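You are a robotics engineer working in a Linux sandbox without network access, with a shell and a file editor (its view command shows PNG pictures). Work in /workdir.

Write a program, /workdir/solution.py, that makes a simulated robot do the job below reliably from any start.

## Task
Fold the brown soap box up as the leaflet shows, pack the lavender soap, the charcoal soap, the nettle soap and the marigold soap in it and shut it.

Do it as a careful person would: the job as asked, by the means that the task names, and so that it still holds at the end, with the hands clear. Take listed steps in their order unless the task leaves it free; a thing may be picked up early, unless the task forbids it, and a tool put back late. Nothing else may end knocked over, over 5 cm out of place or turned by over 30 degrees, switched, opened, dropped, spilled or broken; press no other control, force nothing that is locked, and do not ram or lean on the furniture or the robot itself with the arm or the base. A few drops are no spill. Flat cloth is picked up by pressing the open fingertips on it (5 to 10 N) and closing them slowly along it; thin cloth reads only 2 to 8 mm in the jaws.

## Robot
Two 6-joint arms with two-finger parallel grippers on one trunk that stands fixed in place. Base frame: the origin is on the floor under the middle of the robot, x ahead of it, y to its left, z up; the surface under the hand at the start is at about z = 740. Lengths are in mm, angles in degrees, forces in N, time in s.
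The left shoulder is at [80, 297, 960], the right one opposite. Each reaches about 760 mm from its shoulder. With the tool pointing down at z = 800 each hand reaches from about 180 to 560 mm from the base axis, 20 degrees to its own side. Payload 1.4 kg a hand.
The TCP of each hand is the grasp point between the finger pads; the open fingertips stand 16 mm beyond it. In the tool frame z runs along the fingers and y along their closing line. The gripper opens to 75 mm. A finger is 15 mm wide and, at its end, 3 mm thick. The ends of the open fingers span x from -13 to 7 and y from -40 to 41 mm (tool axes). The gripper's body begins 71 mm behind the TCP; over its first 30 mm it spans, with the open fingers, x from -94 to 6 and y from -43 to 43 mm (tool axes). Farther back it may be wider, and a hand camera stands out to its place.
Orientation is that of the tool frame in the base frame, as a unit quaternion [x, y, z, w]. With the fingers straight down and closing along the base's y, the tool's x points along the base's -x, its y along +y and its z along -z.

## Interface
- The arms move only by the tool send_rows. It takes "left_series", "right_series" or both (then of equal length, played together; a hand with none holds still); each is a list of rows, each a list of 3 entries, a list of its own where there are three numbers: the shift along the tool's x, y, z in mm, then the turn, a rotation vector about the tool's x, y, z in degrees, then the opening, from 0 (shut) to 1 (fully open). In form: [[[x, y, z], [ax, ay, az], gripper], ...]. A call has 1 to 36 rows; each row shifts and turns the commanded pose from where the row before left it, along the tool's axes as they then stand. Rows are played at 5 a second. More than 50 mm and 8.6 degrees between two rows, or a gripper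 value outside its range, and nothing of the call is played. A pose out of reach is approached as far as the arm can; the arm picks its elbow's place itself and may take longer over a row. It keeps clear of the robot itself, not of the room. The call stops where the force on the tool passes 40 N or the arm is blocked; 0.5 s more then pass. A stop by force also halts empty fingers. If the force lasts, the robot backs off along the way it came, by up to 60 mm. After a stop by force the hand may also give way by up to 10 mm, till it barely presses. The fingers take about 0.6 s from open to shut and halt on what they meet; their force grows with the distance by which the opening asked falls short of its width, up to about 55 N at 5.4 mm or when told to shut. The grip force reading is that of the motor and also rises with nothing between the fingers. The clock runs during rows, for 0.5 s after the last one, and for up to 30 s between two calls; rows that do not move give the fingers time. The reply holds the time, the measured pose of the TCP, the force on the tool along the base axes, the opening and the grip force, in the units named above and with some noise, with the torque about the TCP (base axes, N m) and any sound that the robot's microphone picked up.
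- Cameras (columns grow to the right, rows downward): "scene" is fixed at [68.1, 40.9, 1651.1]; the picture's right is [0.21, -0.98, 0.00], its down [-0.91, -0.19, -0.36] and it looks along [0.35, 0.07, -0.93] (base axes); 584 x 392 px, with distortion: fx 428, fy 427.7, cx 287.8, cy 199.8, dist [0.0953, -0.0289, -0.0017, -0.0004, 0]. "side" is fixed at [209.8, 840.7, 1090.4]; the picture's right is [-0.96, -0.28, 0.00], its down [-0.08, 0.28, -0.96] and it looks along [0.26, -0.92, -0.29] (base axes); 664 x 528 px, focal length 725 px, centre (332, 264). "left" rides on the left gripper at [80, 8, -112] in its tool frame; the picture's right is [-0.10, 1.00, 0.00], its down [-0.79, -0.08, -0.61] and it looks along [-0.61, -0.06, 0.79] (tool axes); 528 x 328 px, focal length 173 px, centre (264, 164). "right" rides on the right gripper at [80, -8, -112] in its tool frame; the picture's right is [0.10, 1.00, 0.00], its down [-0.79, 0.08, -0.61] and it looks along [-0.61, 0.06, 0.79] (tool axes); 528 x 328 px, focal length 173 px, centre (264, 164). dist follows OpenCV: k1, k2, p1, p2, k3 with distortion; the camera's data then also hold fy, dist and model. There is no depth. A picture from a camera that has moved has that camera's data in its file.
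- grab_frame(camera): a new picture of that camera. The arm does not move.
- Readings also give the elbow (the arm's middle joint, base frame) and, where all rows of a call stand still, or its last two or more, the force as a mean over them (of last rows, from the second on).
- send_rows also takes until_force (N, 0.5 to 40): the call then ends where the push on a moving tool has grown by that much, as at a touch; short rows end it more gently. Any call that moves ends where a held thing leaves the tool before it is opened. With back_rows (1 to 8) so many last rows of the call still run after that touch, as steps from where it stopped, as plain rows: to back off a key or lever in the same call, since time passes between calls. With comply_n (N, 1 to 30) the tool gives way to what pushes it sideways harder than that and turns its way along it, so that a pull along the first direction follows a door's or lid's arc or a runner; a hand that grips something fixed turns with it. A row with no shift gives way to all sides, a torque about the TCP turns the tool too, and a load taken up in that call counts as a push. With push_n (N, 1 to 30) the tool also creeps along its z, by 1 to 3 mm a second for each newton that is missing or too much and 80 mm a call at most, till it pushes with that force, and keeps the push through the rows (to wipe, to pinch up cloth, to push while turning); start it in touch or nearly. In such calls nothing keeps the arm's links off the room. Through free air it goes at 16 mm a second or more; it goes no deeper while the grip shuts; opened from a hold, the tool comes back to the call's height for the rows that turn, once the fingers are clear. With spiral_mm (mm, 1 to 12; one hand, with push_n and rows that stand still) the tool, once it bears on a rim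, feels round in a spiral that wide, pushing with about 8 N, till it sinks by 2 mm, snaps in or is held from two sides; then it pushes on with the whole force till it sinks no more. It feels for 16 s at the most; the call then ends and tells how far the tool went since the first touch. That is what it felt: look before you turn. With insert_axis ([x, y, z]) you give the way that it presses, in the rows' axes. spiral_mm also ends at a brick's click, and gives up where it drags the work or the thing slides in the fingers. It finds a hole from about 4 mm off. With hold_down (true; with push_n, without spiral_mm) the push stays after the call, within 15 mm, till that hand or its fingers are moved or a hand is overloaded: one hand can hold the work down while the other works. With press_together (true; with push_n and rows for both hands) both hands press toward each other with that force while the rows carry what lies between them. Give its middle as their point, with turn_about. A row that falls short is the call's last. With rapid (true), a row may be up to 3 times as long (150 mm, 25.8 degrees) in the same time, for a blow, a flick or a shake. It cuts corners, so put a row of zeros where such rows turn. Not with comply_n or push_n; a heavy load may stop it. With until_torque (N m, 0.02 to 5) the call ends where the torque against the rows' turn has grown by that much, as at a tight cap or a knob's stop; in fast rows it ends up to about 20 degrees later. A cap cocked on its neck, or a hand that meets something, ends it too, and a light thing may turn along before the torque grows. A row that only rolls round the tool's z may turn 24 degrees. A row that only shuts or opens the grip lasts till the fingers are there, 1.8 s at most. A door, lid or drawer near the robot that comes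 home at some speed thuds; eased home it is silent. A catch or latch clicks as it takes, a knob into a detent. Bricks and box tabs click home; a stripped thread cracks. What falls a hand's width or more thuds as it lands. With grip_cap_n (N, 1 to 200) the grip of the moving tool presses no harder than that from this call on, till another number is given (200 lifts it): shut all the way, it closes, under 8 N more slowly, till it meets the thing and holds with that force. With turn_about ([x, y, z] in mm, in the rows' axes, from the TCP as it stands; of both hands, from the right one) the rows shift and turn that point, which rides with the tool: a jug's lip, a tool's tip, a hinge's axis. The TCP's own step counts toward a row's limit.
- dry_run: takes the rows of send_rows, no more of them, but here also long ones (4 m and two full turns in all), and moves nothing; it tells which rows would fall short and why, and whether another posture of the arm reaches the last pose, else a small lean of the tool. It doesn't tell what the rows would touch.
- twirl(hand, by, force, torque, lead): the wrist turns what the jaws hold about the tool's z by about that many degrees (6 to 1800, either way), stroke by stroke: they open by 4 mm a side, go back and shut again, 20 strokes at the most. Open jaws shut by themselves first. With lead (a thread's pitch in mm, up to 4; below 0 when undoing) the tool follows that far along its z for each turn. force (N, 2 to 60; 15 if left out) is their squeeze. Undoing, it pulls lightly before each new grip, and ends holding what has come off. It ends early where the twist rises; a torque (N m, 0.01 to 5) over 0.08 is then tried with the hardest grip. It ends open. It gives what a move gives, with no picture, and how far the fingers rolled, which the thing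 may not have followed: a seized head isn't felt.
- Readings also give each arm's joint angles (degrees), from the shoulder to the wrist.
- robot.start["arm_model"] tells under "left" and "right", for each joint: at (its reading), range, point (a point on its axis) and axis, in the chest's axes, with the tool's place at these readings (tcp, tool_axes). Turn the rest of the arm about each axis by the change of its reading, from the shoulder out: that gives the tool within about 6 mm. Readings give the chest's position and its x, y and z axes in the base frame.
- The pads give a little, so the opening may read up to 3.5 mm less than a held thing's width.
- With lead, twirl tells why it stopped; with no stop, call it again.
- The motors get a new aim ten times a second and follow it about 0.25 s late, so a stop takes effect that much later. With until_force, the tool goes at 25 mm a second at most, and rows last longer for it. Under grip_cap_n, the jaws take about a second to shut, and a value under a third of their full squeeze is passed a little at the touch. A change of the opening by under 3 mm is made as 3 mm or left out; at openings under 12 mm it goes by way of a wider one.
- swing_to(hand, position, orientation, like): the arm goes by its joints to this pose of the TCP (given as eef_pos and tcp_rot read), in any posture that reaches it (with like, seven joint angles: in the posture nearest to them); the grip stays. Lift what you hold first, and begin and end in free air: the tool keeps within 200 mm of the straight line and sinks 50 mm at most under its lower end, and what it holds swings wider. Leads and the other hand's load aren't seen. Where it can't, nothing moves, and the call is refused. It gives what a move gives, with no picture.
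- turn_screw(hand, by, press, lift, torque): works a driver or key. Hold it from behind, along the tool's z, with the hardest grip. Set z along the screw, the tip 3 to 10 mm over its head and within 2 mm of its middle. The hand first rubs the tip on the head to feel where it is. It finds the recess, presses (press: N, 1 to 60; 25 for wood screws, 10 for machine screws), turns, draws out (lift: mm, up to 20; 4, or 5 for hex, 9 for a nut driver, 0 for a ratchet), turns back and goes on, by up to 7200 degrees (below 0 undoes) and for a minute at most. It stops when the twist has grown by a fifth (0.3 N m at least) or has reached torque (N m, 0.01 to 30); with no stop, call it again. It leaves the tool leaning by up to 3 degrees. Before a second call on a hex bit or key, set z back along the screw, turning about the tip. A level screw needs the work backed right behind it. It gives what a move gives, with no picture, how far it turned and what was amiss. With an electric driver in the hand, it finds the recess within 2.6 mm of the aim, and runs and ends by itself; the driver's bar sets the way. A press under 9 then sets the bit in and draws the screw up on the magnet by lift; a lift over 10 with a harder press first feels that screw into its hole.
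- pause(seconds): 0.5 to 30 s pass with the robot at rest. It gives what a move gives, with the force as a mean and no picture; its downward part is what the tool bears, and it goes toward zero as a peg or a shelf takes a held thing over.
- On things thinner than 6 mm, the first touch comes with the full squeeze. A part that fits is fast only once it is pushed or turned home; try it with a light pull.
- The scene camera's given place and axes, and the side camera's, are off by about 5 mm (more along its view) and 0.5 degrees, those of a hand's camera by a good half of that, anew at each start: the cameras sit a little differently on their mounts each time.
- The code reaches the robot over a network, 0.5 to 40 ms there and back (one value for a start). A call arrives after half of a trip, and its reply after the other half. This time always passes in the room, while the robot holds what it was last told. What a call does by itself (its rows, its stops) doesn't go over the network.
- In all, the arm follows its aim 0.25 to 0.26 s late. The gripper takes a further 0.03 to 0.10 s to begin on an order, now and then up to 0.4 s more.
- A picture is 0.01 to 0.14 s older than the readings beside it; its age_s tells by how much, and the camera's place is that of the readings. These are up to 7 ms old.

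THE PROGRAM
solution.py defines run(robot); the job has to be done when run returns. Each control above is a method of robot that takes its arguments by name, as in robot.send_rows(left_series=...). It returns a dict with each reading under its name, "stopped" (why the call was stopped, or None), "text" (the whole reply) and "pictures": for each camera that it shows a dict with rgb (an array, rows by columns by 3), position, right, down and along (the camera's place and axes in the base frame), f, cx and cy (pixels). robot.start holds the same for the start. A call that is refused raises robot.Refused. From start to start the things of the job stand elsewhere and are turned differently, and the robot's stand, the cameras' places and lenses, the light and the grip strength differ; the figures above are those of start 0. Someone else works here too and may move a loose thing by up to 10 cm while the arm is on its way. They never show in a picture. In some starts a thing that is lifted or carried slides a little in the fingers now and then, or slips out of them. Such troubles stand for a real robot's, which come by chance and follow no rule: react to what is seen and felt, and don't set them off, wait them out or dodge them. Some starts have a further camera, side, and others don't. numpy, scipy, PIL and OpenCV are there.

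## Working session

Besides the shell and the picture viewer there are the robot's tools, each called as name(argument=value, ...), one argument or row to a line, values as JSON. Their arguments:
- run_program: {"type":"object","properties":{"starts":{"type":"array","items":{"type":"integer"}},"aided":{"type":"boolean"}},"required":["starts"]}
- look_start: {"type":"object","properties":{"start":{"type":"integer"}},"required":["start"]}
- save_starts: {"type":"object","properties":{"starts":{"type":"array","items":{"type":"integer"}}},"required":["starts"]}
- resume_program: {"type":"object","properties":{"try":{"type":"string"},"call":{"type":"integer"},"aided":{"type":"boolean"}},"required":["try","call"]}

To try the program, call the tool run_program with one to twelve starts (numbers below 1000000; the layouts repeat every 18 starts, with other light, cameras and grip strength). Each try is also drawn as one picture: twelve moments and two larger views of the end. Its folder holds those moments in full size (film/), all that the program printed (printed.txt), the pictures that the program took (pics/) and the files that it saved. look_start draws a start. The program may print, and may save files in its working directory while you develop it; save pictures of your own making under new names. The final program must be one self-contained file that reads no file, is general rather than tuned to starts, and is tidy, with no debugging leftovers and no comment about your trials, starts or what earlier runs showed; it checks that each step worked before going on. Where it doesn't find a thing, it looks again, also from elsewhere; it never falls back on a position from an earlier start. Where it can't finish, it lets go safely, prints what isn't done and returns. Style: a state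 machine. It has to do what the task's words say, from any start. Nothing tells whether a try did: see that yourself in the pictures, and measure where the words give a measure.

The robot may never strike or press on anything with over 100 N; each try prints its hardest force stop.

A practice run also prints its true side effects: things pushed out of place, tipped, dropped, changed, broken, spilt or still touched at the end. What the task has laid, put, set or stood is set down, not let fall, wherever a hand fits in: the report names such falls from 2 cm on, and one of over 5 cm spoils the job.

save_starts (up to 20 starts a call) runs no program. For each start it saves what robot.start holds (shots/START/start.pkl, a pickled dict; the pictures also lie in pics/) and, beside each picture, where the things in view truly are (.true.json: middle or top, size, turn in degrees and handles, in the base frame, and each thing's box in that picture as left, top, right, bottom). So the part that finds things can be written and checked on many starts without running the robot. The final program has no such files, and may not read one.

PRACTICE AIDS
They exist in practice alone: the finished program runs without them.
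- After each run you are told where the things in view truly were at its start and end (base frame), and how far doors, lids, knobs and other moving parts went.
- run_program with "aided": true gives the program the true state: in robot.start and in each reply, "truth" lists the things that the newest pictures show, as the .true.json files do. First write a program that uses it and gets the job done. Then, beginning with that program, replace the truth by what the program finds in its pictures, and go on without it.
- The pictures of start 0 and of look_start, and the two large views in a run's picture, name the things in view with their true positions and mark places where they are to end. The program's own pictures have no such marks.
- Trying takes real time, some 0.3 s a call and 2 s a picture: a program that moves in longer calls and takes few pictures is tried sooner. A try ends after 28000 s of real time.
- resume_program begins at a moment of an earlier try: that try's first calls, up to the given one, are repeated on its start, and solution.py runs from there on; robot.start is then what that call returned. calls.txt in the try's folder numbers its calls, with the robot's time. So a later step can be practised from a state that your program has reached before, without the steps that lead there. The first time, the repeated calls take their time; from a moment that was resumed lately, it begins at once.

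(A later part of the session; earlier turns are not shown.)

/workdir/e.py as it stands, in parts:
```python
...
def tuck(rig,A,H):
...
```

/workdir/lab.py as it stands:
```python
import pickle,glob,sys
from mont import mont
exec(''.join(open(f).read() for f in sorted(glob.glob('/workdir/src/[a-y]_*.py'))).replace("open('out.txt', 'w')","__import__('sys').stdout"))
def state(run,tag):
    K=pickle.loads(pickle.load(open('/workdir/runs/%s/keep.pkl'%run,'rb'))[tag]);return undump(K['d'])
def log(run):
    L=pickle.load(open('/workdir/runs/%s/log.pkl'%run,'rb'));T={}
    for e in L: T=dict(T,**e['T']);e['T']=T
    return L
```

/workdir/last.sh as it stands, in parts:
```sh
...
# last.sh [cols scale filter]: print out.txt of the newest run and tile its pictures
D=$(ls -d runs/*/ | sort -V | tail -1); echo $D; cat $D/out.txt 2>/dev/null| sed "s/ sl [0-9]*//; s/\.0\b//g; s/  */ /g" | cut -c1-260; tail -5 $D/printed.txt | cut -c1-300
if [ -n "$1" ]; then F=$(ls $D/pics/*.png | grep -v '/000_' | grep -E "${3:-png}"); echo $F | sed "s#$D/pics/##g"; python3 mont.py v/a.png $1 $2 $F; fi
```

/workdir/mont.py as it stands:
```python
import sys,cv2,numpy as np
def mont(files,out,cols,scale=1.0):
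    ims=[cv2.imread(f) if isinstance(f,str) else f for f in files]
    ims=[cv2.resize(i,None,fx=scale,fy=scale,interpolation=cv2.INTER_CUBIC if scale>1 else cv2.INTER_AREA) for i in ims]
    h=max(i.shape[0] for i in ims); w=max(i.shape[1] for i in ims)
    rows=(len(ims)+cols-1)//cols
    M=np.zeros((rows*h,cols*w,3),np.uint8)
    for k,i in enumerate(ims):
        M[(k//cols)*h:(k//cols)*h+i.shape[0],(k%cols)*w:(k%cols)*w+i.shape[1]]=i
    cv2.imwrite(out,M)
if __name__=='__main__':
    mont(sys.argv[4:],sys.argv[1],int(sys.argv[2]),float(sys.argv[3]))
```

View /workdir/v/a.png

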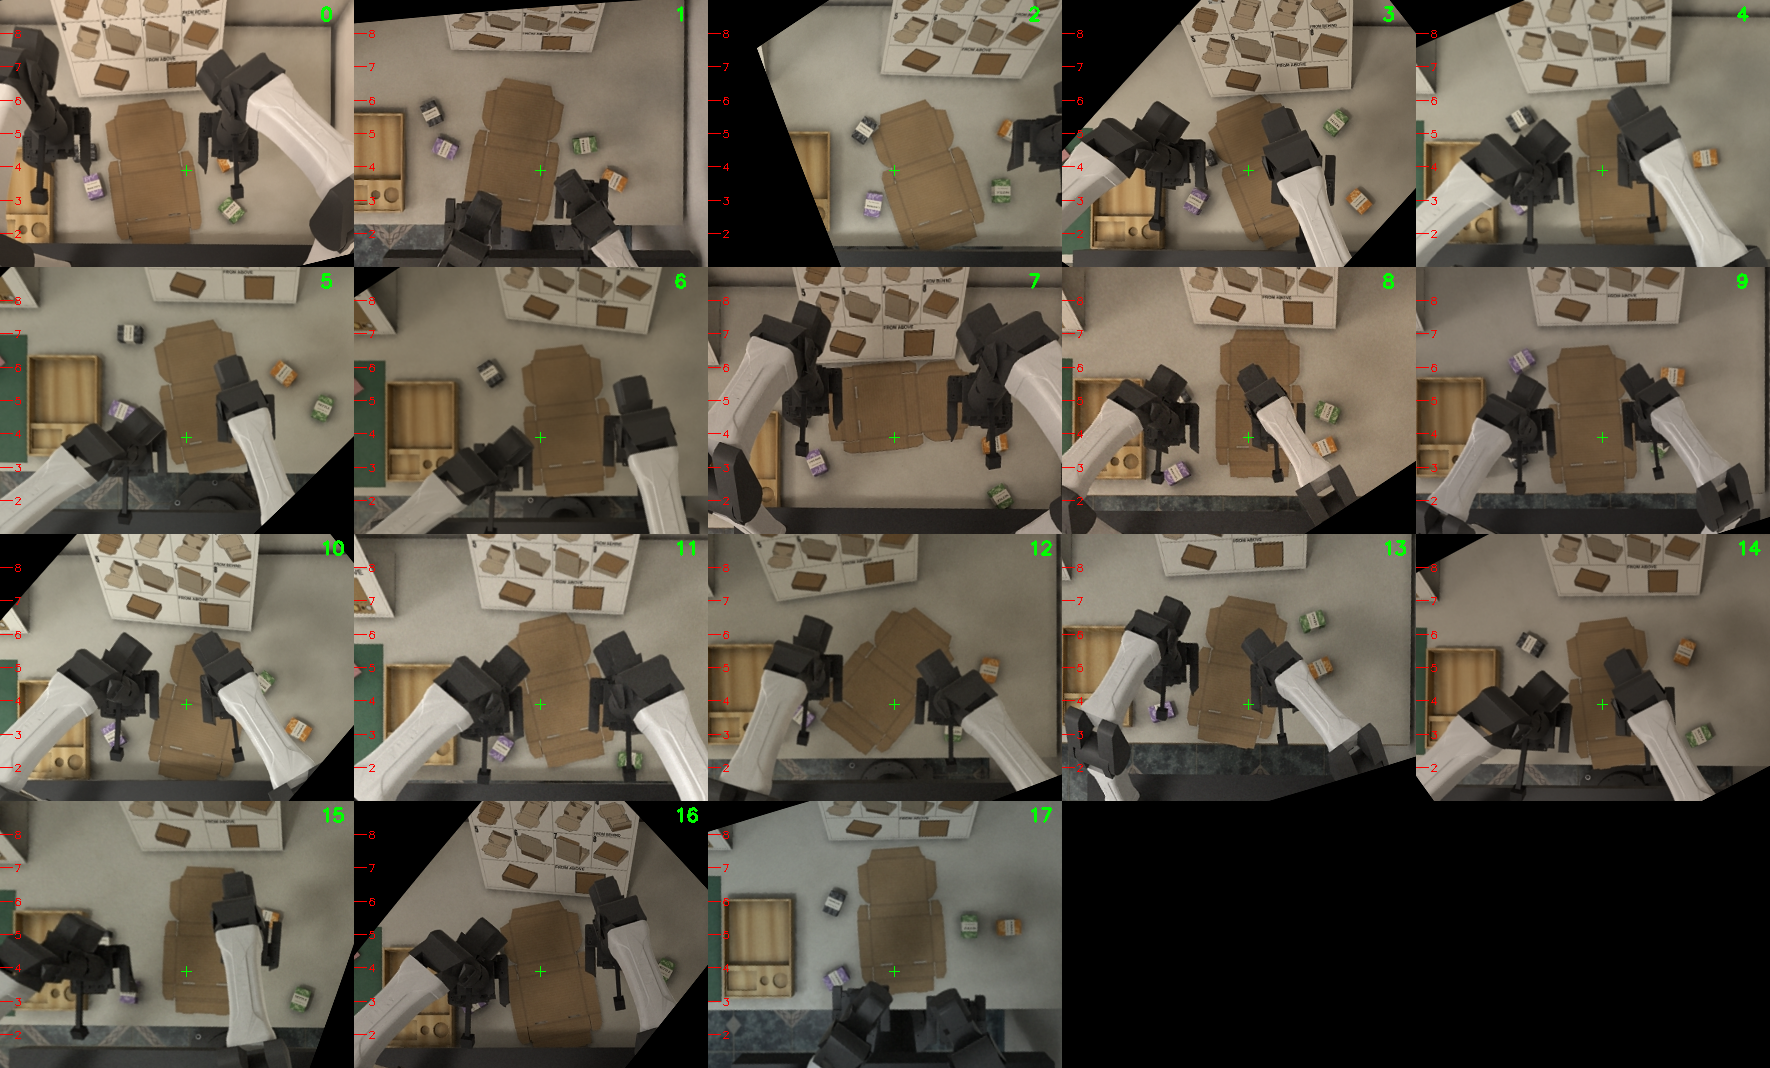

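```bash
cd /workdir
python3 - <<'E'
from lab import *
ims=[]
for run,idx in (('039_start9',(12,30,44)),('056_start9',(3,30,52))):
    L=[e for e in log(run) if e['cam'] in('left','right')]
    for i in idx: ims.append(L[min(i,len(L)-1)]['pic']['rgb'][...,::-1])
cv2.imwrite('v/a.png',np.vstack([np.hstack(ims[:3]),np.hstack(ims[3:])]))
E
```

```text
(no output)
```

View /workdir/v/a.png

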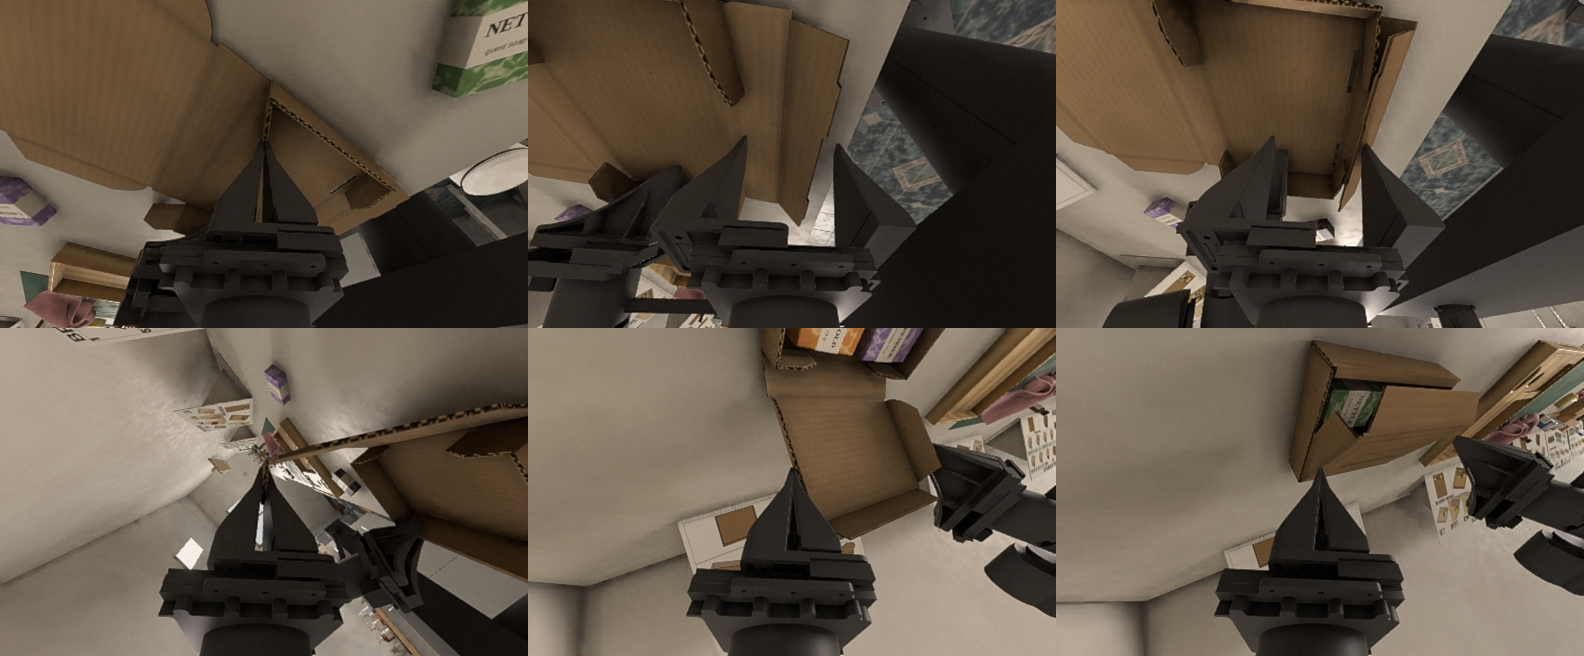

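```bash
cd /workdir; grep -n -A8 "^def seat" runs/045_start9/solution.py | cut -c1-220; f(){ cat runs/$1/out.txt | sed "s/ sl [0-9]*//; s/\.0\b//g; s/  */ /g; s/ rot \[[^]]*\]//" | cut -c1-200; }; echo 039; f 039_start9 | tail -12; echo 043; f 043_start9 | head -14; echo 044; f 044_start9; echo 045; f 045_start9 | head -5; echo 034;  f 034_start9 | tail -12; tail -8 runs/043_start9/solution.py | cut -c1-200
```

```text
840:def seat(rig,A):
841-    W=rig.on_box
842-    p=lambda z,f=0:W([-END_U+3.4,A.side*20,z],0,0,0,0,force=(0,0,-f))
843-    rig.swing({A:[p(80)]});rig.move(A,p(50));rig.settle(A);rig.move(A,p(42,4),p(41,20),step=10);say(rig,A,angles(rig,A.name))
844-    rig.move(A,p(42),p(80));note('rest',sync(rig,A.name))
845-def lid_up(rig,A,H):
846-    W=rig.on_box;s=A.side
847-    hold(rig,H,20,-s*30,18,30,fv=s*3)
848-    def p(th,v,N=0,T=0,z=0,r=100):
039
l 209 aim [44.8 89.9 18. ] tip [55.6 91.1 16. ] F [ 3.5 -1.4 -1.1] w 4.5 [LBE=172 LS=90 RS=84]
rest [LBE=91 LS=85]
shift [BW=-0 LBE=90 RS=89 box=390,10,742/1/0]
[]
== keep ears call 229 t 281.7
l 231 aim [-0. 50. 3.] [ -5. 0. -26.] tip [-7.2 54. -0.7] F [ 2.4 2. 25.5] w 0 
r 234 aim [-157.5 -18. 0. ] [11. -0. -4.] tip [-151.6 -13.4 2. ] F [-12.6 -1.1 3.9] w 75 
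r 236 aim [-127.2 -18. 55. ] [ 9.1 -0. -6.5] tip [-110.6 -13.9 53. ] F [-9.4 -4.5 3. ] w 75 [BW=0 FW=13 IW=15 LS=76 WT=64 box=391,10,741/1/0]
rest [FW=2 IW=3 WT=41]
r 240 aim [-121.9 -18. 43.3] [ 4.8 0. -1.6] tip [-107.4 -7.4 41.4] F [-5.1 -1.5 -2.6] w 75 [FW=26 IW=5 RS=87 WT=63]
r 243 aim [-81.4 -18. 58.1] [ 3. -0. 0.3] tip [-77.5 -9.5 63.7] F [-5.1 -2.3 -0.5] w 75 [FW=51 IW=6 RFE=81 RS=82 WT=68]
== keep front call 244 t 303.3
043
[FW=50 IW=3 LBE=90 LFE=86 LS=89 RBE=92 RFE=86 RS=89 WT=50 box=391,9,741/2/0]
r 287 aim [-103.9 -40. 64.1] tip [-99. -32.6 67.9] F [-0.4 -0.1 0.8] w 0 
r 289 aim [-74.6 -40. 63.3] [ 1.6 -0. -2.3] tip [-73. -38.4 62.5] F [-5.5 -4.5 2.2] w 0 [FW=66 IW=4 LFE=87 LS=88 RFE=87 RS=88 WT=60]
r 291 aim [-56.5 -40. 58.9] [ 1.7 -0. -3.6] tip [-57.9 -38.9 57.8] F [-3.7 -1.4 1.2] w 0 [FW=79 LFE=88 RFE=88 WT=67]
r 293 aim [-46.8 -40. 52.3] [ 1.4 -0. -4.3] tip [-48.3 -39.5 52. ] F [-3.5 -2. 2.1] w 10 [FW=86 IW=6 LFE=89 RFE=89 WT=74]
r 295 aim [-44.2 -40. 45.1] [ 1.1 -0. -4.7] tip [-40.5 -39.9 45.2] F [-5. -4.3 2.2] w 40 [FW=90 IW=7 LFE=90 RFE=90 WT=81]
r 297 aim [-86. -40. 38.] [ 0. 0. -7.] tip [-81.7 -38.8 36.1] F [-1.7 -3. 5. ] w 40 [IW=10 LS=89 RS=89 WT=92]
r 299 aim [-76.5 -40. 32.4] [ 1. -0. -10.] tip [-75.1 -40.3 33.2] F [-2.9 -2. 8.3] w 30.5 [FW=91 IW=12 LS=90 RS=90 WT=97]
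r 301 aim [-76.5 -40. 29.4] [ 1. -0. -13.] tip [-75.9 -40.5 27.6] F [-0.9 -0.6 9.6] w 30 [IW=22 WT=98]
r 303 aim [-76.5 -40. 23.7] [ 1. -0. -13.] tip [-75.9 -40.6 23.4] F [-0.7 0.1 11.3] w 24.2 [IW=39]
== keep plunge call 304 t 346.1
r 306 aim [-81. -40. 26.] [ 0. 0. -5.] tip [-79.7 -41.3 25.6] F [-7.5 -4.8 3.6] w 25.5 [IW=55]
r 308 aim [-81. -40. 24.] [ 0. 0. -2.] tip [-71.8 -41.9 25.6] F [1.3 2.7 1.4] w 12 [IW=111 WT=69 box=393,8,741/3/0]
r 310 aim [-76. -40. 23.] [ 0. 0. -2.] tip [-70.7 -41. 26. ] F [2.9 1.6 3.1] w 9.8 [IW=120 WT=59]
044
r 306 aim [-81. -40. 26.] [ 0. 0. -5.] tip [-79.9 -40.9 25.6] F [-7.8 -5.1 4.1] w 25.5 [FW=91 IW=55 LBE=90 LFE=90 LS=90 RBE=92 RFE=90 RS=90 WT=98 box=391,9,741/2/0]
r 308 aim [-74. -40. 24.] [ 0. 0. -2.] tip [-70.3 -42.5 26.1] F [1.6 0.6 1.4] w 12.2 [IW=112 WT=68 box=394,8,742/3/0]
r 310 aim [-71. -40. 23.] [ 0. 0. -2.] tip [-68.8 -42.2 26.4] F [-0.3 0.8 2.7] w 8.5 [IW=121 WT=58 box=394,8,741/3/0]
r 312 aim [-71. -40. 23.] [ 0. 0. -2.] tip [-68.7 -42.3 26.3] F [0.5 0.2 2.8] w 9 [IW=120 WT=60]
15.7
r 314 aim [-71. -40. 20.] [ 0. 0. -12.] tip [-69. -42.9 24.5] F [-1.4 -1.1 12.4] w 9 [IW=119 WT=61]
r 316 aim [-71. -40. 20.] [ 0. 0. -20.] tip [-68.8 -43.3 22.4] F [ 1.3 1.4 20.6] w 9.5 [IW=106 WT=74]
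 ! 317 None ['heard: click, click']
r 318 aim [-71. -40. 20.] [ 0. 0. -28.] tip [-70.2 -43.1 13.3] F [-0.8 0.7 21.5] w 10 [IW=99 WT=81]
rest [FW=89 IW=100 WT=79]
== keep roll call 322 t 357.7
045
r 331 aim [-70.7 -20. 41. ] [ 0. 0. -20.] tip [-68.9 -18.8 40.6] F [ 1.1 0.3 20. ] w 0 [FW=90 IW=92 LBE=90 LFE=90 LS=90 RBE=92 RS=90 WT=87 box=394,8,741/3/0]
rest [FW=89]
== keep seat call 335 t 374.9
r 339 aim [ 174.1 -125. 0. ] [ 0. 0. -3.] tip [ 178.1 -118.6 6.2] F [9.6 3.3 1.5] w 49.8 down
r 340 aim [ 174.1 -118. 0. ] [-0. 7. -3.] tip [177. -76.8 7.7] F [7.6 1.6 0.8] w 49.8 push
034
r 177 aim [-127.2 -18. 55. ] [ 9.1 -0. -6.5] tip [-104.6 -17.6 48.8] F [-3.9 -4.5 0.8] w 74.5 [IW=-2 WT=9 box=393,6,741/-3/0]
rest [FW=1]
r 181 aim [-121.9 -18. 64.7] [ 4.8 -0. -1.6] tip [-118.7 -14.4 63.8] F [-6.1 -3.1 -1. ] w 74.8 [FW=34 IW=11 WT=30]
r 184 aim [-81.4 -18. 79.5] [ 3. -0. 0.3] tip [-77.9 -15.2 80.7] F [-4.5 -3.2 -1.1] w 74.8 [FW=73 IW=7 WT=23]
== keep front call 185 t 249.4
r 189 aim [-78.1 -22. 49.3] tip [-79.8 -24.2 49.8] F [-2.3 -2.4 -1.6] w 12.2 
r 192 aim [-78.1 -22. 49.3] tip [-80.2 -24.1 50.3] F [-1.9 -1.9 1.2] w 2 [FW=79 IW=-1 LFE=85 RFE=84 RS=66 WT=12]
r 194 aim [-87.6 -22. 47.5] tip [-84.1 -23.4 49.9] F [2.2 4.3 3.6] w 2 [BW=0 FW=75 IW=1 LFE=83 RFE=83 WT=14]
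r 196 aim [-96.5 -22. 43.7] tip [-92.2 -22.8 47.1] F [0.4 2.5 4.5] w 2 [FW=64 IW=5 RFE=82 WT=20]
r 198 aim [-104.4 -22. 38.2] tip [-101.6 -21.9 41.8] F [ 1.1 -2.1 6.4] w 2 [FW=52 IW=10 WT=27]
r 200 aim [-111. -22. 31.1] tip [-110.3 -22.2 32.6] F [1.1 1.8 7.8] w 2 [FW=34 IW=17 WT=38]
r 202 aim [-116. -22. 22.8] tip [-115.7 -22. 23.2] F [-3.1 -6.7 8.6] w 2 [FW=18 IW=18 WT=53]
    rig.move(A,p(22,30,0,0,-84),p(22,30,0,0,-84),p(80,30,0,0,-84),step=15);note('rest',sync(rig,A.name,'side'))
def run(robot):
    rig=begin(robot,('040_start9','roll'));L,R=rig.arms;W=rig.on_box;b=rig.box
    note(sync(rig,'right','left'))
    unhold(rig,L);hold(rig,L,15,36,12,30)
    roll(rig,R,-40)
    rig.rest();keep(rig,'roll')
    finish(rig)
```

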